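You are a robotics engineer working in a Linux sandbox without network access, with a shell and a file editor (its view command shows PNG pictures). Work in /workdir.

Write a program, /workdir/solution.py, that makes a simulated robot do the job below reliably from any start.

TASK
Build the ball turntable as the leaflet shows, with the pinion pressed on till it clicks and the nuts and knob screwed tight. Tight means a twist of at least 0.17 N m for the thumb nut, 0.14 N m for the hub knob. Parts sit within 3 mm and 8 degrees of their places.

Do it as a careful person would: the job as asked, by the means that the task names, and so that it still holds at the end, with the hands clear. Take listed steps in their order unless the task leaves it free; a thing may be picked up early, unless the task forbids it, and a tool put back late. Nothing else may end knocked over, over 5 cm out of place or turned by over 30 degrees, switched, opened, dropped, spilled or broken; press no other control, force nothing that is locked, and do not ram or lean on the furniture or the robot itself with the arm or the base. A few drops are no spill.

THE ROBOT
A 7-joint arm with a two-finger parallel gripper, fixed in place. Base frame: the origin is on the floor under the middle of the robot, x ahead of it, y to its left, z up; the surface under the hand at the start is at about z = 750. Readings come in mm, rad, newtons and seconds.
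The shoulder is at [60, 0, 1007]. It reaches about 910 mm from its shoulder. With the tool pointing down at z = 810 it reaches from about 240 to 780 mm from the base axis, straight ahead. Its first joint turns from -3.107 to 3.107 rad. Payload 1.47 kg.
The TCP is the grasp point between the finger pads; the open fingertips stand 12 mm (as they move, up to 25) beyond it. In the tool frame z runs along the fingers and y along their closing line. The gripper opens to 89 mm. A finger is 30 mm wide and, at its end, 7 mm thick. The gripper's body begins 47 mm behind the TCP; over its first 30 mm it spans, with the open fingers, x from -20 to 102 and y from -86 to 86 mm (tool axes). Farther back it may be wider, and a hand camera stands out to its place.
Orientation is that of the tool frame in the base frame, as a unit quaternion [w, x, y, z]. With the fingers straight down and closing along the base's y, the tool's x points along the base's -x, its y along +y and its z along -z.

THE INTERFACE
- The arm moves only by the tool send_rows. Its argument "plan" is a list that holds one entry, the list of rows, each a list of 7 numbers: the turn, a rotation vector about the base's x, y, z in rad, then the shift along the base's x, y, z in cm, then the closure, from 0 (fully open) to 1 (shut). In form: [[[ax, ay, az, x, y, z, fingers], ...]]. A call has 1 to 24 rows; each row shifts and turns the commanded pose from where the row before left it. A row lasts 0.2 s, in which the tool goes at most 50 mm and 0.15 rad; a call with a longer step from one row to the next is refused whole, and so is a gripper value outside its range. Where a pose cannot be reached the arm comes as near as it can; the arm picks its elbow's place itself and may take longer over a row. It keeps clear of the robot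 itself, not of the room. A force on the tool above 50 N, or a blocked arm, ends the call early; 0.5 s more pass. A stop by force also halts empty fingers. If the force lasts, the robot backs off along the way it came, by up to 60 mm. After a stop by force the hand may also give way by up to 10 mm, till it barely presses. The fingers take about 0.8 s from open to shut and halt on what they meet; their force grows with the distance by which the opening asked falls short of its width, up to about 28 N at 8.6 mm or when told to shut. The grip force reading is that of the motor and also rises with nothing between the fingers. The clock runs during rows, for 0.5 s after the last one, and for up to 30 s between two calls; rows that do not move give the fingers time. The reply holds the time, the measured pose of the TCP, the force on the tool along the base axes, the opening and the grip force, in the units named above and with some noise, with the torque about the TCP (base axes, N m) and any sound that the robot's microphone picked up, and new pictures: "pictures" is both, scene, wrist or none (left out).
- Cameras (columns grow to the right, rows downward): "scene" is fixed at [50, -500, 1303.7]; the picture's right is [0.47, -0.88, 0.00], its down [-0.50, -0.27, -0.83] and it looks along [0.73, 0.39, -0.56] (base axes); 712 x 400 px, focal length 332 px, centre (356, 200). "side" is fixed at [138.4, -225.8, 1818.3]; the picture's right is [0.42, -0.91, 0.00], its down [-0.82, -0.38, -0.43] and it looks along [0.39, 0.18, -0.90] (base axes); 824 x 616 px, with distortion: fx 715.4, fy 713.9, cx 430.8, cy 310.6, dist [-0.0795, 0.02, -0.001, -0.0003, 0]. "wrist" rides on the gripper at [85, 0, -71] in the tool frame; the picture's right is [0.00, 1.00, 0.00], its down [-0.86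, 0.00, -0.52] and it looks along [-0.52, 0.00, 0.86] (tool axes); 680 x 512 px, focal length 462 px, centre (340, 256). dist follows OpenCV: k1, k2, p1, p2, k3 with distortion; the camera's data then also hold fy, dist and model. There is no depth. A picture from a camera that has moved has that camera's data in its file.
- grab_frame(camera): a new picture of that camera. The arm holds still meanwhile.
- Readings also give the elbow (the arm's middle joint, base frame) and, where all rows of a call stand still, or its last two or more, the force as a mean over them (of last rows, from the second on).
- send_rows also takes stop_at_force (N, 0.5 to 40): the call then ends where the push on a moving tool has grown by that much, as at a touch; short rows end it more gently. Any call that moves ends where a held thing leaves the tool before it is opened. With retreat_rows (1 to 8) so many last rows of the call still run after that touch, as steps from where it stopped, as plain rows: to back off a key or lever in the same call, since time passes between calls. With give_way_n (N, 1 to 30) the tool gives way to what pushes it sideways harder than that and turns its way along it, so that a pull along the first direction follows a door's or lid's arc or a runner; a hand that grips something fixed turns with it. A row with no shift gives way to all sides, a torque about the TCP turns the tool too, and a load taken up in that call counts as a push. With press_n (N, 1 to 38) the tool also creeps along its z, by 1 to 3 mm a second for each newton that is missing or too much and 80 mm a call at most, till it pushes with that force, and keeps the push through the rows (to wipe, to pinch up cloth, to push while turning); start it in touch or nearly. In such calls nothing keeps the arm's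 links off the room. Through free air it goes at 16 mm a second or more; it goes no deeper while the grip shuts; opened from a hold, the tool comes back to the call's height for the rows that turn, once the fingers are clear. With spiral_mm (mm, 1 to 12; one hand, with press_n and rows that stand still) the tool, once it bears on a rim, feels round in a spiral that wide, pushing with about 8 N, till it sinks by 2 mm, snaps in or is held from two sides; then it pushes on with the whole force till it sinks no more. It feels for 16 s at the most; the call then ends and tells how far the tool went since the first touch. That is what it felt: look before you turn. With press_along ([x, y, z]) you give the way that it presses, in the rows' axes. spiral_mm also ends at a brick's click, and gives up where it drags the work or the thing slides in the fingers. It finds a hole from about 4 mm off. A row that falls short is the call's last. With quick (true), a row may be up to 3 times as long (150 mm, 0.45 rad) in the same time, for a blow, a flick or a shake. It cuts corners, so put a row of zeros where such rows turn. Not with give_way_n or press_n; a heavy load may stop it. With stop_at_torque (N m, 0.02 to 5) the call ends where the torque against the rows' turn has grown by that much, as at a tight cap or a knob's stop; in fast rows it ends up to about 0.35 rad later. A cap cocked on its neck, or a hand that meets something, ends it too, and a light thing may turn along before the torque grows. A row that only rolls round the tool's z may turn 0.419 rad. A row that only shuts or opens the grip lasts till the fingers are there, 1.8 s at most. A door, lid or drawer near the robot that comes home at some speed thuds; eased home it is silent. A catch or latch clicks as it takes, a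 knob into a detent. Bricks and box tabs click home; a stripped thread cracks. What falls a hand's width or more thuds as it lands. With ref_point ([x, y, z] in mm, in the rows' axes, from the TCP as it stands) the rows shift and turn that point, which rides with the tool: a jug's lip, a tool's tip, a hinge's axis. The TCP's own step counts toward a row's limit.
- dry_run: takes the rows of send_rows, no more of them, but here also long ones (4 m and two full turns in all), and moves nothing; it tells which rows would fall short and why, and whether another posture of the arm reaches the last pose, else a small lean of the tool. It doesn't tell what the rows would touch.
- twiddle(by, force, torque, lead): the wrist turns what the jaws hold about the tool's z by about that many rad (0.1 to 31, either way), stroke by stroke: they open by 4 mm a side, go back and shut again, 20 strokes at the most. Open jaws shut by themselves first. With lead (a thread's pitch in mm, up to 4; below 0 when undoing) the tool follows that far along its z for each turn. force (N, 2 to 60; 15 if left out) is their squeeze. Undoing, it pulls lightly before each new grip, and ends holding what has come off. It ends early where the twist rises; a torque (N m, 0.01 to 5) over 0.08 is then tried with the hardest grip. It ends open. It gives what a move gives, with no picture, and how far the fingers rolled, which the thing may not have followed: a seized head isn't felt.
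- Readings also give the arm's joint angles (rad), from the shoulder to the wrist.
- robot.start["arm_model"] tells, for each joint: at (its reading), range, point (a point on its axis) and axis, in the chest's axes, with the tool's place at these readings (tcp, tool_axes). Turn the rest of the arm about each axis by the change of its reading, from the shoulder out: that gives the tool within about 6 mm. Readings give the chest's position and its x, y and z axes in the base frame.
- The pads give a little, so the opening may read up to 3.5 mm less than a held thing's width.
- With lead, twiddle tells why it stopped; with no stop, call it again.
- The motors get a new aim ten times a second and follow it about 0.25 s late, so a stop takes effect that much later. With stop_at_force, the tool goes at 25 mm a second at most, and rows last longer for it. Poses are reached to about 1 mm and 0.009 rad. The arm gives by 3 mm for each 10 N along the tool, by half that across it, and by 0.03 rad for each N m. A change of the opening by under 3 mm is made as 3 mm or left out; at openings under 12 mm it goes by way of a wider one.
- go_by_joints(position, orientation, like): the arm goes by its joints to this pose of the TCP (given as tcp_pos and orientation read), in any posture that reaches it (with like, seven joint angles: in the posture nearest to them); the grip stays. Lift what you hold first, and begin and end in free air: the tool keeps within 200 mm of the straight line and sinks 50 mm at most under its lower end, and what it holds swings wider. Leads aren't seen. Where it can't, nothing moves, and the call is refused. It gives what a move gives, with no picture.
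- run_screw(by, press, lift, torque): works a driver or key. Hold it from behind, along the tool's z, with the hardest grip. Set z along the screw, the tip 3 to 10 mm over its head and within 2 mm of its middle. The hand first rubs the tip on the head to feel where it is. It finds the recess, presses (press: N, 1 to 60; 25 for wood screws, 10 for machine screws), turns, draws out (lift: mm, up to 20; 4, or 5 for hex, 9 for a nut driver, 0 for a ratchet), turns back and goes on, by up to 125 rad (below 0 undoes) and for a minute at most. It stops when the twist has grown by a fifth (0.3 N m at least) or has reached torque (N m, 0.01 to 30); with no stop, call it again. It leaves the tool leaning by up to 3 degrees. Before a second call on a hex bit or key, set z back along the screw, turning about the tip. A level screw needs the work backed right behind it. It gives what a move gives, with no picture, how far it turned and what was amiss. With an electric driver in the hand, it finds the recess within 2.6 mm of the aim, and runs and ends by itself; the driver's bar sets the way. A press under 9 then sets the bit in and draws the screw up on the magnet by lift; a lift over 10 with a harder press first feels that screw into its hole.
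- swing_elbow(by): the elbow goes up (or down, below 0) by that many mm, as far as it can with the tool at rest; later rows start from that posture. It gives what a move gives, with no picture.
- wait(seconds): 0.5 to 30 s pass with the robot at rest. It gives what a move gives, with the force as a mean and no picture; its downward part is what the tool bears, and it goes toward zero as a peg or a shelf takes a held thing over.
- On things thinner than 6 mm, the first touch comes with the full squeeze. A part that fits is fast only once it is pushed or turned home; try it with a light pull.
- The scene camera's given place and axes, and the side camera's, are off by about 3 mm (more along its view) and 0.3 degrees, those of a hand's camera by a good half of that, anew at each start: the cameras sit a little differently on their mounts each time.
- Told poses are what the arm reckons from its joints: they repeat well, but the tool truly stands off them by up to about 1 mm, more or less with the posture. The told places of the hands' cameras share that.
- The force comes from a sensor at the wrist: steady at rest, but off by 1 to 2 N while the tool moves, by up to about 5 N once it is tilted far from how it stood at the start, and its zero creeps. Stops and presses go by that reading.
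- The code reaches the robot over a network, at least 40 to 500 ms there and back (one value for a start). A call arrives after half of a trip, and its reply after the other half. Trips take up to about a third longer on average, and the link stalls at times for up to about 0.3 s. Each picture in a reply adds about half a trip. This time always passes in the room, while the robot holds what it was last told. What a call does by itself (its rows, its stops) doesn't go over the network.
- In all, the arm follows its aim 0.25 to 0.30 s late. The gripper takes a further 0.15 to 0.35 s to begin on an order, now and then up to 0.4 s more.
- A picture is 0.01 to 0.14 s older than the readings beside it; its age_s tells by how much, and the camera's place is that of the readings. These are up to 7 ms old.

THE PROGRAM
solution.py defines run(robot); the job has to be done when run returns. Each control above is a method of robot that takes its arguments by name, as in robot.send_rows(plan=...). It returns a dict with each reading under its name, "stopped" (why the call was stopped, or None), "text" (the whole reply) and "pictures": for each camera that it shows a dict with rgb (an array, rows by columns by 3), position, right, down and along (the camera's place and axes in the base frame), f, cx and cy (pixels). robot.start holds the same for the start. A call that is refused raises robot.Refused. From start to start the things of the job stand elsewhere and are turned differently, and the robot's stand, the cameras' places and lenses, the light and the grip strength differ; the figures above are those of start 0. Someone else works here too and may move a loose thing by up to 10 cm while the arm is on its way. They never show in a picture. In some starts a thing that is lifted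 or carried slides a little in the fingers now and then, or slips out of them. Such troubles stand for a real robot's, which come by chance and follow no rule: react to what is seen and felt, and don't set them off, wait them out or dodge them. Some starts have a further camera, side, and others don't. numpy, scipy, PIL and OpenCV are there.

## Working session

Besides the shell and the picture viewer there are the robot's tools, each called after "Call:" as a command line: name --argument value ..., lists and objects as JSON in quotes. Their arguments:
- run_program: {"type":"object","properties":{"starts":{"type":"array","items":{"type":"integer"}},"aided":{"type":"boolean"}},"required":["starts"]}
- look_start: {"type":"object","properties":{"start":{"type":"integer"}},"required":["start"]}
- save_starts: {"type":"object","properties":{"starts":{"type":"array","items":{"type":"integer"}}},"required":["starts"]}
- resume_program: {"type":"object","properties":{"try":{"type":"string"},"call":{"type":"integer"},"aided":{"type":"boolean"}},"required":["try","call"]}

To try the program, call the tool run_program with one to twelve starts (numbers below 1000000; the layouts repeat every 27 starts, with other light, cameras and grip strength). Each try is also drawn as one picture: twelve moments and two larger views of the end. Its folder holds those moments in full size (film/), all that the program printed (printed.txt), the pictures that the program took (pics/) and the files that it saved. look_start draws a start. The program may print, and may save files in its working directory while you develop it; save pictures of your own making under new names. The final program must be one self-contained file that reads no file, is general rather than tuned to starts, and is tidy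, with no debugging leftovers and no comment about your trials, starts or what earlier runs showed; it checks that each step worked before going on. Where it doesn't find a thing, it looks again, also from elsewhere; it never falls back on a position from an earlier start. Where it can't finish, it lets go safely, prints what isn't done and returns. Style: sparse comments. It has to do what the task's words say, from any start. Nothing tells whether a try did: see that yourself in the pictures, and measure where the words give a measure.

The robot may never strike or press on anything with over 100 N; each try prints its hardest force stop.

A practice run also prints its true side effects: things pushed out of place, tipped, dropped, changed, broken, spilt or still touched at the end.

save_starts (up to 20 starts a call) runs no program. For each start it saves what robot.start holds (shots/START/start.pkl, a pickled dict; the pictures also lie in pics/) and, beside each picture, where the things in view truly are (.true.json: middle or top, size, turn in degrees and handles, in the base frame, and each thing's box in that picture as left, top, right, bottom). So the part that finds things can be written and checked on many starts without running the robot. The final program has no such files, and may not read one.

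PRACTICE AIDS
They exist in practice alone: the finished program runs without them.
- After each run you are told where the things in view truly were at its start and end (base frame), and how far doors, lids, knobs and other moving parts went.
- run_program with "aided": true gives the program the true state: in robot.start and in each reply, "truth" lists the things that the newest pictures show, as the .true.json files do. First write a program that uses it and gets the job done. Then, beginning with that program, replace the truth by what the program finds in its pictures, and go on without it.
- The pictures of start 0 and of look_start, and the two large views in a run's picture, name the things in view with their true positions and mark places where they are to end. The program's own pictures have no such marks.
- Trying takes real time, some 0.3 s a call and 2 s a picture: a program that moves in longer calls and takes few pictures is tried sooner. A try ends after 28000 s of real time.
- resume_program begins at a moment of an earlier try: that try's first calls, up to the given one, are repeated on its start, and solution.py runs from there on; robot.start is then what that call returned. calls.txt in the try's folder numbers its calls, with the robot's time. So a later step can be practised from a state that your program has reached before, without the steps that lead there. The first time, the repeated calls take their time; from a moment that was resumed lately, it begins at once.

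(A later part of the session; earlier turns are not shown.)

View /workdir/pics/x.png

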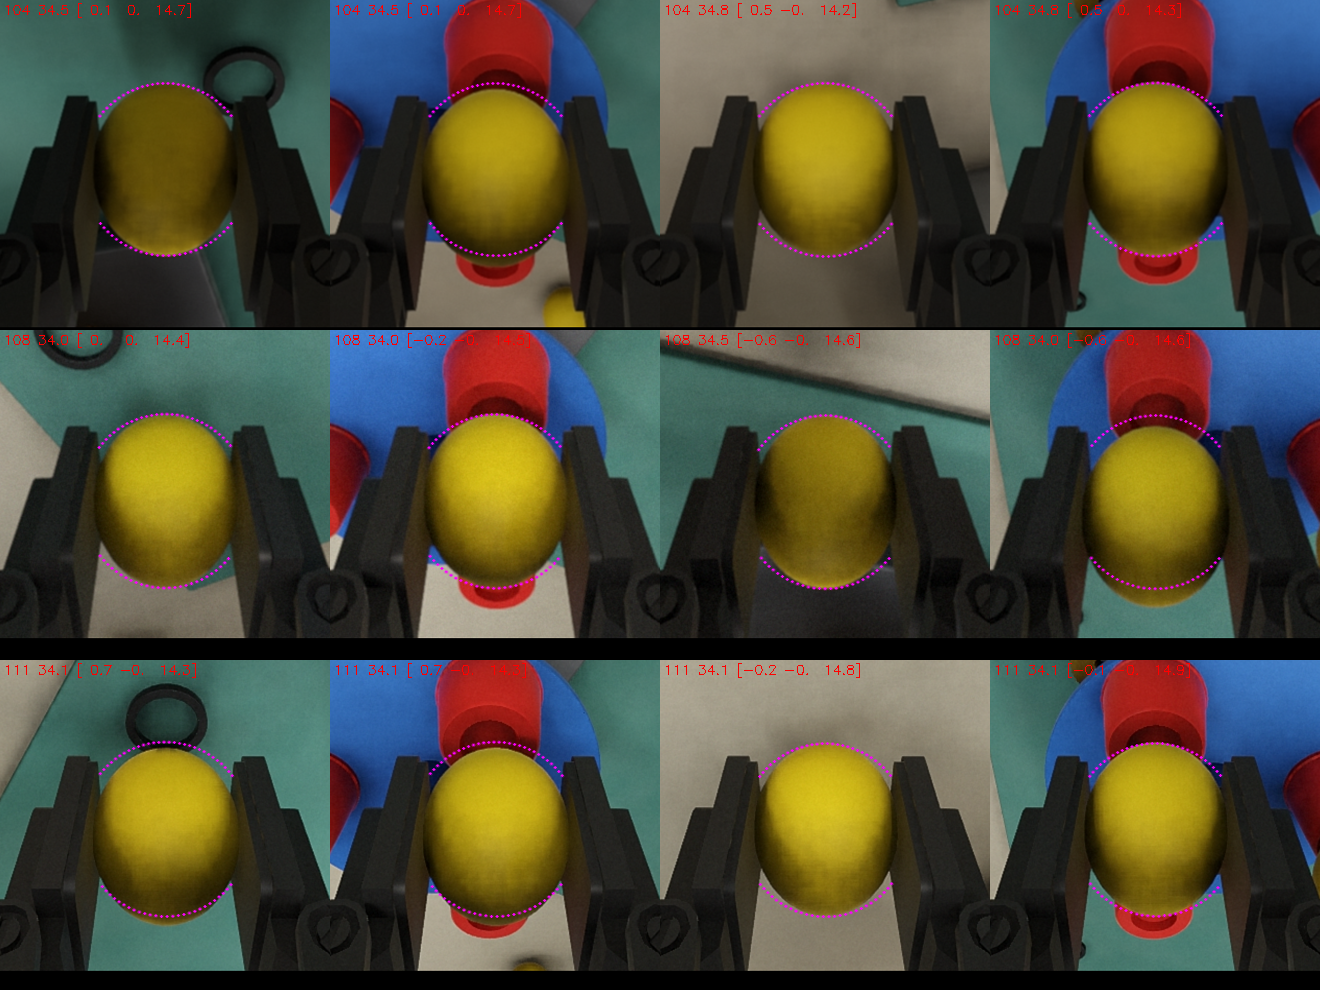

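```bash
cd /workdir && wc -l src/* && cat mk.sh && cat src/a_head.py src/b_shape.py src/c_parts.py
```

```text
  103 src/a_head.py
  125 src/b_shape.py
  159 src/c_parts.py
  144 src/d_view.py
   53 src/e_fit.py
  181 src/f_arm.py
  183 src/g_find.py
  281 src/h_plan.py
  411 src/i_hand.py
 1640 total
cd /workdir; sh build.sh; if [ "$1" = pure ]; then cp sol.py solution.py; else cat sol.py devtail.py $1 > solution.py; fi; python3 -c "import solution"; wc -l sol.py
"""Builds the ball turntable of the leaflet with one arm and its wrist camera.

Parts are found by colour and shape, then measured by fitting 3-D edge models
to the pictures. Lengths are in mm, angles in rad, forces in N.
"""
import functools
import itertools

import cv2
import numpy as np
from scipy.spatial.transform import Rotation

PI = np.pi
UP = np.array([0.0, 0.0, 1.0])
DOWN = np.diag([-1.0, 1.0, -1.0])
LENS_AXES = Rotation.from_rotvec([0, -0.5431, 0]).as_matrix() @ np.array(
    [[0.0, -1, 0], [1, 0, 0], [0, 0, 1]])


def vec(*values):
    return np.array(values, float)


def norm(v):
    return np.linalg.norm(v, axis=-1)


def unit(v):
    return v / np.maximum(norm(v), 1e-9)[..., None]


def turn(rotvec):
    return Rotation.from_rotvec(rotvec).as_matrix()


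def rotvec(R):
    return Rotation.from_matrix(R).as_rotvec()


def about_z(angle):
    return turn([0, 0, angle])


def leaning(axis):
    """The shortest turn that takes the vertical to this axis."""
    normal = np.cross(UP, unit(axis))
    return turn(unit(normal) * np.arctan2(norm(normal), unit(axis)[2]))


def wrap(angle, period=2 * PI):
    return (angle + period / 2) % period - period / 2


class Pose:
    def __init__(self, p=(0, 0, 0), R=None):
        self.p = np.array(p, float)
        self.R = np.eye(3) if R is None else np.array(R, float)

    def __call__(self, points):
        return np.asarray(points, float) @ self.R.T + self.p

    def __matmul__(self, other):
        return Pose(self(other.p), self.R @ other.R)

    def inv(self):
        return Pose(-self.p @ self.R, self.R.T)

    def nudged(self, d):
        """Shifted by d[:3] and turned by d[3:] about its own origin."""
        return Pose(self.p + d[:3], turn(d[3:]) @ self.R)

    def turned(self, R, about):
        """Turned by R, in the outer axes, about a point given in its own."""
        return Pose(self(about) - R @ self.R @ about, R @ self.R)

    @property
    def yaw(self):
        return np.arctan2(self.R[1, 0] - self.R[0, 1], self.R[0, 0] + self.R[1, 1])

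    @property
    def tilt(self):
        return np.arccos(np.clip(self.R[2, 2], -1, 1))


def upright(p, yaw=0.0):
    return Pose(p, about_z(yaw))


def raised(pose, by):
    return Pose(pose.p + by * UP, pose.R)


def backed(pose, by):
    return Pose(pose((0, 0, -by)), pose.R)


def grid(radius, step):
    ticks = np.arange(-(radius // step), radius // step + 1) * step
    cells = np.stack(np.meshgrid(ticks, ticks, 0), -1).reshape(-1, 3)
    return cells[norm(cells) <= radius + 1e-6]


LENS = Pose((85, 0, -71), LENS_AXES)


# ---------------------------------------------------------------- edge models

class Shape:
    """Edges that a part shows, and the solids that hide what lies behind it.

    The side of a shiny one shows streaks as well as its outline.
    """

    def __init__(self, shiny=False):
        self.points = np.zeros((0, 3))
        self.tangents = np.zeros((0, 3))
        self.cones = []
        self.boxes = []
        self.outlines = []
        self.ball = None
        self.under = None
        self.shiny = shiny
        self.toothless = None

    def edges(self, points, tangents):
        self.points = np.vstack([self.points, points])
        self.tangents = np.vstack([self.tangents, unit(tangents)])
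        return self

    def ring(self, r, z, at=(0, 0)):
        a = np.linspace(0, 2 * PI, int(np.clip(5 * r, 20, 120)), endpoint=False)
        c, s = np.cos(a), np.sin(a)
        return self.edges(np.c_[at[0] + r * c, at[1] + r * s, z + 0 * a], np.c_[-s, c, 0 * a])

    def line(self, a, b, step=2.0):
        a, b = vec(*a), vec(*b)
        n = max(1, int(norm(b - a) / step))
        t = (np.arange(n)[:, None] + 0.5) / n
        return self.edges(a + t * (b - a), np.tile(b - a, (n, 1)))

    def path(self, corners, z, step=2.0, closed=True):
        corners = list(corners)
        for a, b in zip(corners, corners[1:] + corners[:1] * closed):
            self.line((*a, z), (*b, z), step)
        return self

    def cone(self, r0, z0, z1, r1=None, at=(0, 0), outline=True):
        cone = (at[0], at[1], z0, z1, r0, r0 if r1 is None else r1)
        self.cones.append(cone)
        if outline:
            self.outlines.append(cone)
        return self

    def box(self, low, high):
        self.boxes.append((vec(*low), vec(*high)))
        return self

    def gear(self, teeth, tip, root, z0, z1):
        pitch = 2 * PI / teeth
        for k in range(teeth):
            corners = [(r * np.cos((k + a) * pitch), r * np.sin((k + a) * pitch)) for r, a in
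                       ((root, -0.3), (tip, -0.13), (tip, 0.13), (root, 0.3), (root, 0.7))]
            self.path(corners, z1, closed=False)
        self.toothless = (self.toothless or Shape()).ring((tip + root) / 2, z1)
        return self.cone(tip - 0.5, z0, z1, outline=False)

    def below(self, under):
        """Adds edges that count only when the part is seen from its side or from below."""
        self.under = under
        return self

    def seen_from(self, eye):
        """Edge points and tangents, with the outlines of the round solids."""
        shown = [self, self.under] if self.under and unit(eye)[2] < 0.4 else [self]
        points, tangents = [s.points for s in shown], [s.tangents for s in shown]
        if self.ball:
            to_eye = eye - self.ball * UP
            lift = self.ball ** 2 / norm(to_eye)
            rim = Shape().ring(np.sqrt(self.ball ** 2 - lift ** 2), lift)
            R = leaning(to_eye)
            return rim.points @ R.T + self.ball * UP, rim.tangents @ R.T
        for x, y, z0, z1, r0, r1 in sum((s.outlines for s in shown), []):
            d = eye[:2] - (x, y)
            reach = (r0 + (r1 - r0) * (eye[2] - z0) / (z1 - z0)) / max(norm(d), 1e-6)
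            if abs(reach) > 0.9:
                continue
            n = max(2, int((z1 - z0) / 1.5))
            t = (np.arange(n)[:, None] + 0.5) / n
            sides = vec(-1, -0.18, 0.18, 1) if self.shiny and unit(eye)[2] < 0.5 else vec(-1, 1)
            for a in np.arctan2(d[1], d[0]) + np.arccos(reach) * sides:
                low = vec(x + r0 * np.cos(a), y + r0 * np.sin(a), z0)
                high = vec(x + r1 * np.cos(a), y + r1 * np.sin(a), z1)
                points.append(low + t * (high - low))
                tangents.append(np.tile(unit(high - low), (n, 1)))
        return np.vstack(points), np.vstack(tangents)

    def contains(self, P, margin=0.0):
        inside = np.zeros(P.shape[:-1], bool)
        z = P[..., 2]
        for x, y, z0, z1, r0, r1 in self.cones:
            r = r0 + (r1 - r0) * np.clip((z - z0) / (z1 - z0), 0, 1) + margin
            inside |= ((z > z0 - margin) & (z < z1 + margin)
                       & ((P[..., 0] - x) ** 2 + (P[..., 1] - y) ** 2 < r * r))
        for low, high in self.boxes:
            inside |= np.all((P > low - margin) & (P < high + margin), axis=-1)
        return inside

    def surface(self, step=3.0):
        """Points spread over the solids' faces."""
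        def ticks(a, b):
            return np.linspace(a, b, 2 + int(abs(b - a) / step))

        out = []
        for x, y, z0, z1, r0, r1 in self.cones:
            levels = [(r0 + (r1 - r0) * (z - z0) / (z1 - z0), z) for z in ticks(z0, z1)]
            ends = [(r, z) for rim, z in ((r0, z0), (r1, z1)) for r in ticks(0, rim)[:-1]]
            for r, z in levels + ends:
                a = ticks(0, 2 * PI * r) / max(r, 1e-6)
                out.append(np.c_[x + r * np.cos(a), y + r * np.sin(a), z + 0 * a])
        for low, high in self.boxes:
            P = np.stack(np.meshgrid(*map(ticks, low, high)), -1).reshape(-1, 3)
            out.append(P[np.any(P == high, axis=1) | np.any(P == low, axis=1)])
        return np.vstack(out)

    def hides(self, points, eye, margin):
        steps = np.r_[np.arange(1.0, 12, 1.0), np.arange(12.0, 160, 2.0)]
        rays = points[:, None] + steps[:, None] * unit(eye - points)[:, None]
        return self.contains(rays, margin).any(axis=1)


# ---------------------------------------------------------------- the kit
# Each part has its origin in the middle of its underside, z up.

TABLE, MAT, PLATE = 750.0, 756.0, 768.0
TIGHT = 0.25  # N m, with a margin over what nuts and knob need
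AXLE, STUDS, CRADLE = (0.0, -46.45), ((-42.0, 0.0), (42.0, 0.0)), (0.0, 34.5)
BOSSES = [(46.3 * np.cos(a), 46.3 * np.sin(a)) for a in np.arange(3) * 2 * PI / 3]


def base_shape():
    """The origin is on the plate's top, under the idler pin."""
    shape = Shape().path([(-56.6, -100), (56.6, -100), (56.6, 87.2), (-56.6, 87.2)], 0, 4)
    for half in (24.45, 21.7):
        near, far = CRADLE[1] - half, CRADLE[1] + half
        shape.path([(10.8, far), (half, far), (half, near), (-half, near), (-half, far),
                    (-10.8, far)], 7.4, closed=False)
    for side, at in zip((-1, 1), STUDS):
        shape.box((side * 23.1 - 1.3, 10.1, 0), (side * 23.1 + 1.3, 58.9, 7.4))
        shape.cone(2.8, 0, 55, at=at)
    shape.ring(5.8, 27.3).cone(5.8, 0, 27.3).cone(2.86, 27.3, 51)
    shape.ring(8.8, 28, AXLE).cone(8.8, 0, 28, at=AXLE).cone(3.82, 28, 97, at=AXLE)
    return shape.box((-56.6, -100, -12), (56.6, 87.2, 0))


def motor_shape():
    a, b = 20.95, 17.4
    shape = Shape().path([(a, -b), (a, b), (b, a), (-b, a), (-a, b), (-a, -b), (-b, -a), (b, -a)],
                         22.9)
    for x in (-15.5, 15.5):
        shape.ring(1.32, 22.9, (x, 15.5)).ring(1.32, 22.9, (x, -15.5))
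    for side, z in itertools.product((-a, a), (7.05, 15.75)):
        shape.line((-16, side, z), (16, side, z), 4).line((side, -16, z), (side, 16, z), 4)
    shape.ring(10.95, 24.8).cone(10.95, 22.9, 24.8, outline=False)
    shape.cone(2.5, 24.8, 37, outline=False).box((-8, a, 1), (8, 27.8, 7))
    return shape.box((-a, -b, 0), (a, b, 22.9)).box((-b, -a, 0), (b, a, 22.9))


def connector_shape():
    shape = Shape().path([(-8, 21.5), (-8, 27.8), (8, 27.8), (8, 21.5)], 7, 0.7, closed=False)
    for x in (-8, 8):
        shape.line((x, 27.8, 0.7), (x, 27.8, 7), 0.7)
    return shape.line((-8, 27.8, 0.7), (8, 27.8, 0.7), 0.7).box((-8, 21, 0.7), (8, 27.8, 7))


def pinion_shape():
    shape = Shape(shiny=True).gear(14, 11.85, 8.97, 0, 12).ring(2.55, 12)
    return shape.below(Shape().gear(14, 11.85, 8.97, 0, 0).ring(2.55, 0).cone(11.5, 0, 12))


def tube_shape():
    shape = Shape(shiny=True).ring(5.9, 46).ring(3.23, 46).cone(5.9, 0, 46)
    return shape.below(Shape().ring(5.9, 0).ring(3.23, 0))


def bridge_shape():
    shape = Shape().box((-52.9, -11.9, 0), (52.9, 11.9, 5)).ring(3.41, 5)
    for side, at in zip((-1, 1), STUDS):
        shape.line((-47, side * 11.92, 5), (47, side * 11.92, 5))
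        shape.line((side * 52.9, -6, 5), (side * 52.9, 6, 5)).ring(3.41, 5, at)
    return shape


def knurled_shape(r, collar, top, bore):
    shape = Shape().ring(r, top).ring(r, collar).cone(r, collar, top).ring(bore, 0)
    return shape.cone(7, 0, collar, outline=False).below(Shape().ring(7, 0))


def platter_shape():
    shape = Shape().ring(66, 5.7).cone(66, 0, 5.7, outline=False)
    for at in BOSSES:
        shape.ring(15.57, 8.75, at).cone(15.57, 5.7, 8.75, at=at, outline=False)
    return shape.ring(11.85, 20).ring(4.16, 20).cone(11.85, 5.7, 20)


def ball_shape():
    shape = Shape()
    shape.ball = 20.0
    profile = [(20 * np.sin(a), 20 - 20 * np.cos(a)) for a in np.linspace(0, PI, 7)]
    for (r0, z0), (r1, z1) in zip(profile, profile[1:]):
        shape.cone(r0, z0, z1, r1)
    return shape


# Colours as ranges of hue (degrees, from -60), saturation and value. Brass glares from above.
BLUE = [((198, 0.42, 0.15), (230, 1, 1))]
ORANGE = [((15, 0.6, 0.2), (36, 1, 1))]
RED = [((-14, 0.5, 0.12), (14, 1, 1))]
SEAL = [((-20, 0.2, 0.2), (18, 1, 1))]
YELLOW = [((38, 0.5, 0.25), (62, 1, 1))]
BRASS = [((28, 0.27, 0.08), (72, 1, 1)), ((25, 0.03, 0.86), (130, 1, 1))]
BLACK = [((-60, 0, 0), (300, 0.25, 0.38))]
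GREY = [((-60, 0, 0.2), (300, 0.2, 0.9))]
PALE = [((-60, 0, 0.3), (300, 0.3, 1))]


class Kind:
    """A sort of part.

    The pads bear on it, width apart, between the heights of grip and stay over ledge. Its edges
    repeat so often in a turn; it can be gripped from so many sides (0: any). Tipped over, it
    comes to rest at one of the tilts; if it flips, either end may be up.
    """

    def __init__(self, name, shape, colour, width=0, grip=None, ledge=-5, repeats=0, sides=0,
                 offsets=(0,), tilts=(), flips=False, share=0.8, shut=0):
        self.name, self.shape, self.colour, self.share = name, shape, colour, share
        self.width, self.grip, self.ledge, self.offsets = width, grip, ledge, offsets
        self.shut = shut
        self.repeats, self.sides, self.tilts, self.flips = repeats, sides, (0, *tilts), flips
        self.cloud = shape.surface()
        self.height = self.cloud[:, 2].max()
        self.radius = norm(self.cloud[:, :2]).max()
        self.middle = UP * self.height / 2

    def span(self, hold):
        """How far apart the pads are with the part so held."""
        return self.height if abs(hold.R[1, 2]) > 0.7 else self.width

    def resting(self, tilt):
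        """Its pose on a floor at z = 0."""
        pose = Pose(R=turn((0, tilt, 0)))
        return Pose(-pose(self.middle) * (1, 1, 0) - UP * pose(self.cloud)[:, 2].min(), pose.R)


BASE = Kind("base", base_shape(), GREY, repeats=1, share=0.5)
BEARING = Kind("bearing", Shape().ring(10.9, 7).ring(9.35, 7).ring(5.87, 7).ring(4.14, 7)
               .cone(10.9, 0, 7), SEAL, 21.8, (-2, 7), flips=True, share=0.3)
MOTOR = Kind("motor", motor_shape(), PALE, 41.9, (9.5, 22.9), 9, repeats=4, sides=4)
DOUBLE_GEAR = Kind("double gear", Shape().gear(32, 25.4, 22.4, 0, 6).gear(14, 11.9, 9, 6, 18)
                   .ring(3.13, 18), PALE, 20, (7.5, 18), 7.2, repeats=32)
PINION = Kind("pinion", pinion_shape(), BRASS, 20, (1.5, 12), repeats=14, tilts=[PI / 2],
              flips=True)
BIG_GEAR = Kind("big gear", Shape().gear(48, 37.4, 34.5, 0, 8).ring(9.9, 37).ring(4.14, 37)
                .cone(9.9, 8, 37), ORANGE, 19.8, (19, 37), 10, repeats=48)
TUBE = Kind("spacer tube", tube_shape(), PALE, 11.8, (33, 46), tilts=[PI / 2], flips=True,
            share=0.5)
BRIDGE = Kind("bridge", bridge_shape(), BLUE, 23.8, (-1, 5), repeats=2, sides=2,
              offsets=(-26, 26), flips=True)
NUT = Kind("thumb nut", knurled_shape(12.23, 4.2, 13, 3.13).ring(3.13, 13), BRASS, 24.5, (3, 13),
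           tilts=[PI / 2, PI])
PLATTER = Kind("platter", platter_shape(), BLUE, 23.7, (11, 20), 10.5, repeats=3)
KNOB = Kind("knob", knurled_shape(12.9, 6.8, 17.2, 3.4), BLACK, 25.8, (5, 17),
            tilts=[PI / 2, 0.86, PI])
STAND = Kind("ball stand", Shape().ring(14.6, 30).ring(8.92, 30).ring(18.5, 0).ring(16, 0)
             .cone(18.5, 0, 30, 14.6), RED, 33, (14, 30), tilts=[1.7, PI])
BALL = Kind("ball", ball_shape(), YELLOW, 40, (10, 20), shut=30)
CONNECTOR = connector_shape()


class Thing:
    def __init__(self, kind, pose, merit=0.0):
        self.kind, self.pose, self.merit = kind, pose, merit
        self.placed = False

    @property
    def middle(self):
        return self.pose(self.kind.middle)
```

```bash
cd /workdir && cat src/d_view.py src/e_fit.py src/f_arm.py
```

```text
# --------------------------------------------------------------------- vision

def sample(image, uv):
    flat = np.ascontiguousarray(uv, np.float32).reshape(-1, 2)
    count = len(flat)
    grid = np.vstack([flat, np.zeros((1024 - count % 1024, 2), np.float32)]).reshape(-1, 1024, 2)
    out = cv2.remap(image, grid, None, cv2.INTER_LINEAR, borderMode=cv2.BORDER_REPLICATE)
    return out.reshape(grid.shape[0] * 1024, -1)[:count].reshape(uv.shape[:-1] + image.shape[2:])


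def edge_field(rgb):
    """Each pixel's edge direction, as cosine and sine of twice its angle, faded where weak."""
    gx, gy = (cv2.Sobel(rgb, -1, *d, ksize=3) / 8 for d in ((1, 0), (0, 1)))
    field = np.dstack([(gx * gx - gy * gy).sum(axis=2), (2 * gx * gy).sum(axis=2)])
    return field / (norm(field) + 8 * np.sqrt(norm(field)) + 1e-6)[..., None]


def doubled(normals):
    nx, ny = normals.T
    return np.c_[nx * nx - ny * ny, 2 * nx * ny]


def fingertip(gap):
    """How far the fingertips stand beyond the TCP."""
    return np.sqrt(55.0 ** 2 - (gap / 2 - 9) ** 2) - 29.5


class View:
    """A wrist picture together with the poses of camera and tool."""

    def __init__(self, reply, lens):
        picture = reply["pictures"]["wrist"]
        self.f, self.centre = picture["f"], vec(picture["cx"], picture["cy"]) - 0.5
        u, _, v = np.linalg.svd(np.array([picture[k] for k in ("right", "down", "along")]).T)
        self.tool = Pose(reply["tcp_pos"], u @ v @ LENS_AXES.T)
        self.gap = reply["finger_gap"]
        self.rgb = cv2.GaussianBlur(picture["rgb"].astype(np.float32), (0, 0), 0.7)
        self.size = vec(*self.rgb.shape[1::-1])
        self.hsv = cv2.cvtColor(self.rgb / 255, cv2.COLOR_RGB2HSV)
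        self.hsv[..., 0] = (self.hsv[..., 0] + 60) % 360 - 60
        self.calibrate(lens)

    def calibrate(self, lens):
        self.camera = self.tool @ lens
        self.eye = self.camera.p
        self.free = np.ones(self.rgb.shape[:2], np.uint8)
        tip = fingertip(self.gap) - 1.85
        for side in (-1, 1):
            corners = [(x * wide, side * (self.gap / 2 + y), tip - back) for x in (-1, 1)
                       for back, wide, thick in ((-0.5, 16, 7.6), (37, 16, 14), (53, 17, 34))
                       for y in (-0.3, thick)]
            self.blank(self.free, self.tool(corners))
        inner = cv2.erode(self.free, np.ones((3, 3), np.uint8), borderValue=0)
        self.field = edge_field(self.rgb) * inner[..., None]

    def blank(self, mask, corners):
        uv = np.clip(self.project(corners), -20000, 20000)
        cv2.fillConvexPoly(mask, cv2.convexHull(np.int32(uv.round())), 0)

    def coloured(self, colour):
        return np.max([cv2.inRange(self.hsv, vec(*a), vec(*b)) for a, b in colour], axis=0) // 255

    def project(self, points):
        q = (points - self.camera.p) @ self.camera.R
        return self.centre + self.f * q[..., :2] / np.maximum(q[..., 2:], 1e-3)

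    def on_plane(self, uv, z):
        uv = np.asarray(uv, float)
        ray = np.concatenate([(uv - self.centre) / self.f, np.ones_like(uv[..., :1])], -1)
        ray = ray @ self.camera.R.T
        return self.eye + ray * ((z - self.eye[2]) / ray[..., 2:])

    def shows(self, uv, border=4):
        inside = np.all((uv > border) & (uv < self.size - border), axis=-1)
        return inside & (sample(self.free, uv) > 0)

    def normals(self, points, tangents):
        along = unit(self.project(points + 0.1 * tangents) - self.project(points))
        return np.c_[-along[:, 1], along[:, 0]]

    def visible(self, shape, pose, others=(), most=1000):
        """The edge points of the shape (own frame) that nothing hides."""
        eye = pose.inv()(self.eye)
        points, tangents = shape.seen_from(eye)
        points, tangents = (a[::1 + len(a) // most] for a in (points, tangents))
        keep = self.shows(self.project(pose(points))) & ~shape.hides(points, eye, -0.25)
        for other, where in others:
            back = where.inv()
            keep[keep] = ~other.hides(back(pose(points[keep])), back(self.eye), 0.4)
        return points[keep], tangents[keep]

    def find_edges(self, uv, normals, reach):
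        """Offset (pixels, along the normals) and strength of the best edge near each point."""
        s = np.arange(-np.ceil(reach) - 1.5, np.ceil(reach) + 1.6, 0.5)
        along = np.c_[normals[:, 1], -normals[:, 0]]
        line = uv[:, None] + s[:, None] * normals[:, None]
        profile = sum(sample(self.rgb, line + k * along[:, None]) for k in (-1, 0, 1)) / 3
        slope, s = norm(profile[:, 2:] - profile[:, :-2]), s[1:-1]
        peak = (slope[:, 1:-1] >= slope[:, :-2]) & (slope[:, 1:-1] > slope[:, 2:])
        merit = peak * np.sqrt(slope[:, 1:-1]) * np.exp(-0.5 * (s[1:-1] / (0.7 * reach)) ** 2)
        k, row = merit.argmax(axis=1) + 1, np.arange(len(uv))
        a, b, c = slope[row, k - 1], slope[row, k], slope[row, k + 1]
        offset = s[k] + 0.25 * np.clip((a - c) / np.minimum(a - 2 * b + c, -1e-6), -1, 1)
        return offset, b * peak[row, k - 1]


def finger_edges(gap):
    shape, tip, y = Shape(), fingertip(gap) - 1.85, gap / 2 + 0.09
    for k in (-1, 1):
        shape.line((-11, k * y, tip - 0.11), (11, k * y, tip - 0.11), 1.5)
        shape.line((-14.74, k * y, tip - 3), (-14.74, k * y, tip - 22), 1.3)
        shape.line((15.83, k * (y + 6.88), tip - 2), (15.83, k * (y + 6.88), tip - 14), 0.9)
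        shape.line((14.83, k * (y + 3), tip), (14.83, k * (y + 6), tip), 0.5)
    return shape


def lens_from_fingers(views):
    """The camera's true seat on the hand, from where the fingers show in its pictures."""
    view, shape = views[0], finger_edges(views[0].gap)
    field = cv2.GaussianBlur(np.mean([edge_field(v.rgb) for v in views], axis=0), (0, 0), 1.5)
    shifts = np.vstack([grid(10, 0.8) + z * UP for z in np.arange(-13, 13, 0.8)])
    expected = doubled(view.normals(view.tool(shape.points), shape.tangents @ view.tool.R.T))
    seen = sample(field, view.project(view.tool(shape.points - shifts[:, None])))
    lens = Pose(LENS.p + shifts[(seen * expected).sum(axis=(1, 2)).argmax()], LENS.R)
    stiffness = 2 / np.square([1.5] * 3 + [0.002] * 3)
    for reach in (6, 4, 3, 2, 2):
        H = np.diag(stiffness)
        g = -stiffness * np.r_[lens.p - LENS.p, rotvec(lens.R @ LENS.R.T)]
        for view in views:
            shape = finger_edges(view.gap)
            points, shots = view.tool(shape.points), []
            for d in np.vstack([1e-3 * np.eye(6), np.zeros(6)]):
                view.camera = view.tool @ lens.nudged(d)
                shots.append(view.project(points))
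            uv, normals = shots.pop(), view.normals(points, shape.tangents @ view.tool.R.T)
            offset, strength = view.find_edges(uv, normals, reach)
            J = ((np.array(shots) - uv) * normals).sum(axis=2).T / 1e-3
            weight = np.clip((strength - 5) / 30, 0, 1) / (1 + (offset / max(0.5, reach / 3)) ** 2)
            weight *= (uv[:, 1] < view.size[1] - 5) / len(views)
            H, g = H + J.T @ (J * weight[:, None]), g + J.T @ (weight * offset)
        lens = lens.nudged(np.linalg.solve(H, g))
    return lens


class Fit:
    def __init__(self, pose, support, count):
        self.pose, self.support, self.count = pose, support, count


def scan(shape, poses, views, shifts=np.zeros((1, 3)), others=()):
    """Of these poses, each moved by each shift, the one whose edges match best, and its merit.

    Edges along and across the part's main direction both have to match.
    """
    best = (poses[0], -1.0)
    for pose in poses:
        totals, counts = np.zeros((len(shifts), 2)), np.zeros(2)
        for view in views:
            points, tangents = view.visible(shape, pose, others, 200)
            if len(points):
                expected = doubled(view.normals(pose(points), tangents @ pose.R.T))
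                seen = sample(view.field, view.project(pose(points) + shifts[:, None]))
                along = expected @ expected.mean(axis=0) > 0
                totals += (seen * expected).sum(axis=2) @ np.c_[along, ~along]
                counts += along.sum(), (~along).sum()
        merits = np.sort(totals / (counts + 5), axis=1) @ (0.7, 0.3)
        if merits.max() > best[1]:
            best = (Pose(pose.p + shifts[merits.argmax()], pose.R), merits.max())
    return best


def fit(shape, pose, views, sigma, others=(), in_hand=False, prior=None,
        reaches=(4, 3, 2, 1.5, 1.5)):
    """Least-squares pose from edges; sigma tells how far it may stray from the prior."""
    prior = prior or pose
    stiffness = 2.0 / np.square(sigma)
    for reach in reaches:
        stray = np.r_[pose.p - prior.p, rotvec(pose.R @ prior.R.T)]
        H, g, hits, count = np.diag(stiffness), -stiffness * stray, 0, 0
        for view in views:
            frame = view.tool if in_hand else Pose()
            where = frame @ pose
            points, tangents = view.visible(shape, where, others)
            if not len(points):
                continue
            uv = view.project(where(points))
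            normals = view.normals(where(points), tangents @ where.R.T)
            offset, strength = view.find_edges(uv, normals, reach)
            J = np.array([((view.project((frame @ pose.nudged(d))(points)) - uv) * normals).sum(1)
                          for d in 1e-3 * np.eye(6)]).T / 1e-3
            weight = np.clip((strength - 2) / 12, 0, 1) / (1 + (offset / max(0.5, reach / 3)) ** 2)
            H, g = H + J.T @ (J * weight[:, None]), g + J.T @ (weight * offset)
            hits, count = hits + np.sum((strength > 4) & (abs(offset) < 0.9)), count + len(points)
        pose = pose.nudged(np.linalg.solve(H, g))
    return Fit(pose, hits / max(count, 1), count)


# ------------------------------------------------------------------------ arm

SHOULDER = vec(60, 0, 1007)
OPEN = 88.9


def hand(p, yaw, lean=(0, 0, 0)):
    """Tool pose: fingers down, turned by yaw, then leant by a rotation vector."""
    return Pose(p, turn(lean) @ about_z(yaw) @ DOWN)


def yaw_and_lean(pose):
    axis = np.cross(UP, -pose.R[:, 2])
    lean = unit(axis) * np.arctan2(norm(axis), -pose.R[2, 2])
    return Pose(R=turn(-lean) @ pose.R @ DOWN).yaw, lean


def azimuth(p):
    return np.arctan2(p[1], p[0] - SHOULDER[0])


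def wrist_point(pose, forearm=None):
    """Where the forearm ends, from the shoulder."""
    along = pose.R[:, 2]
    flange = pose.p - 247 * along - SHOULDER
    forearm = flange if forearm is None else forearm
    return flange - 76 * unit(forearm - (forearm @ along) * along)


def wrist_joints(pose):
    """The forearm's roll, the wrist's bend and the hand's roll, with the elbow up."""
    along, forearm = pose.R[:, 2], None
    for _ in range(3):
        wrist = wrist_point(pose, forearm)
        reach, out = np.clip(norm(wrist), 60, 648), unit(wrist * (1, 1, 0))
        dip = (np.arccos((351 ** 2 + reach ** 2 - 298 ** 2) / (2 * 351 * reach)) + 0.22
               - np.arcsin(unit(wrist)[2]))
        forearm = np.cos(dip) * out - np.sin(dip) * UP
    side, under = vec(-out[1], out[0], 0), -np.sin(dip) * out - np.cos(dip) * UP
    x, y, z = forearm @ pose.R
    return np.arctan2(along @ side, along @ under), np.arctan2(np.hypot(x, y), z), np.arctan2(-y, x)


def spare_reach(pose):
    return 630 - norm(wrist_point(pose))


def within_reach(pose):
    while spare_reach(pose) < 0:
        pose = Pose(pose.p - 3 * unit((pose.p - SHOULDER) * (1, 1, 0)), pose.R)
    return pose


def between(start, goal, step):
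    """Poses from after start up to goal, turning the way round that the wrist allows."""
    (yaw0, lean0), (yaw1, lean1) = yaw_and_lean(start), yaw_and_lean(goal)
    spin = wrap(yaw1 - yaw0)
    if abs(spin) > 0.3 or norm(goal.p - start.p) > 100:
        before, after = (azimuth(p.p) - sum(wrist_joints(p)[::2]) for p in (start, goal))
        spin += 2 * PI * round((after - before - spin) / (2 * PI))
    count = int(np.ceil(max(norm(goal.p - start.p) / step,
                            (abs(spin) + norm(lean1 - lean0)) / 0.145, 1)))
    return [hand(start.p + t * (goal.p - start.p), yaw0 + t * spin, lean0 + t * (lean1 - lean0))
            for t in np.arange(1, count + 1) / count]


def camera_at(eye, target, yaw=-PI / 2):
    """The tool pose that has the camera at eye, looking at target."""
    R = hand(eye, yaw).R
    now, wanted = R @ LENS.R[:, 2], unit(vec(*target) - eye)
    axis = np.cross(now, wanted)
    R = turn(unit(axis) * np.arctan2(norm(axis), now @ wanted)) @ R
    return Pose(eye - R @ LENS.p, R)


class Arm:
    """Keeps track of the commanded pose, so that goals can be given outright."""

    def __init__(self, robot):
        self.robot = robot
        self.open_to(robot.start["finger_gap"])
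        self.heard = ""
        self.take(robot.start, True)

    def take(self, reply, resync=False, arrived=True):
        self.reply = reply
        w, x, y, z = reply["orientation"]
        self.pose = Pose(reply["tcp_pos"], Rotation.from_quat([x, y, z, w]).as_matrix())
        self.gap = reply["finger_gap"]
        self.stopped = reply["stopped"] or ""
        self.heard += str(reply.get("heard") or "")
        if resync or self.stopped or arrived and norm(self.pose.p - self.aim.p) > 6:
            self.aim = self.pose

    def send(self, rows, picture=False, **options):
        for k in range(0, len(rows), 24):
            plan = [[[float(v) for v in row] for row in rows[k:k + 24]]]
            last = k + 24 >= len(rows)
            if picture and last:
                options["pictures"] = "wrist"
            self.take(self.robot.send_rows(plan=plan, **options), "press_n" in options, last)
            if self.stopped:
                break
        return self.reply

    def still(self, count=1):
        return [[0, 0, 0, 0, 0, 0, self.closure]] * count

    def rows_to(self, goal, step):
        rows = []
        for pose in between(self.aim, goal, step):
            rows.append([*rotvec(pose.R @ self.aim.R.T), *(pose.p - self.aim.p) / 10, self.closure])
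            self.aim = pose
        return rows

    def move(self, *goals, step=48.0, rest=0, **options):
        rows = [row for goal in goals for row in self.rows_to(goal, step)]
        return self.send(rows + self.still(rest), **options)

    def settle(self, goal, within=0.35):
        """The joints move in steps, so each fresh approach lands a little differently."""
        bias = np.zeros(3)
        for k in range(7):
            aim = Pose(goal.p + bias, goal.R)
            self.move(*[raised(aim, 5 + k % 3)] * (k > 0), aim)
            miss = (goal.p - self.pose.p) * (1, 1, 0)
            if self.stopped or norm(miss) < within + 0.03 * k:
                break
            bias += 0.4 * miss

    def lower(self, by, step, force):
        """Straight down; tells whether a touch came first."""
        goal = raised(self.aim, self.pose.p[2] - by - self.aim.p[2])
        self.move(goal, step=step, stop_at_force=force)
        return bool(self.stopped)

    def press(self, force, rows, **options):
        self.send(self.still(rows), press_n=force, press_along=[0, 0, -1], **options)

    def open_to(self, gap):
        """Sets the opening for the rows to come."""
        self.closure = float(np.clip(1 - gap / OPEN, 0, 1))

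    def grip(self, gap):
        self.open_to(gap)
        self.send(self.still(2))
        if self.stopped:
            self.send(self.still(3))

    def twiddle(self, **options):
        """Turns what the jaws hold, then rolls the open hand back from its joint's end."""
        self.take(self.robot.twiddle(**options), True)
        self.open_to(self.gap)
        why, wrist = self.stopped, self.reply["joint angles"][6]
        self.send([[0, 0, 0.14 * np.sign(wrist), 0, 0, 0, self.closure]]
                  * int((abs(wrist) - 2.1) / 0.14))
        self.aim = Pose(self.aim.p, self.pose.R)
        return why

    @property
    def awry(self):
        """Whether the elbow has wandered aside or the wrist has folded over."""
        _, pitch, swing, _, roll, bend, _ = self.reply["joint angles"]
        return abs(swing) > 1.3 or abs(swing * pitch) > 0.6 or abs(roll) > 2.1 or bend < 0

    def straighten(self):
        """Rises, and takes up the posture with the elbow up."""
        self.aim = self.pose
        self.move(within_reach(raised(self.aim, max(1050 - self.aim.p[2], 0))), step=25)
        around = azimuth(self.aim.p)
        self.by_joints(hand(SHOULDER + about_z(around) @ (450, 0, 50), around - 2))

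    def by_joints(self, goal):
        x, y, z, w = Rotation.from_matrix(goal.R).as_quat()
        like = [azimuth(goal.p), 0.2, 0, 1.7, *wrist_joints(goal)]
        self.aim = goal
        self.take(self.robot.go_by_joints(
            position=goal.p.tolist(), orientation=[float(v) for v in (w, x, y, z)],
            like=[float(v) for v in like]))
```

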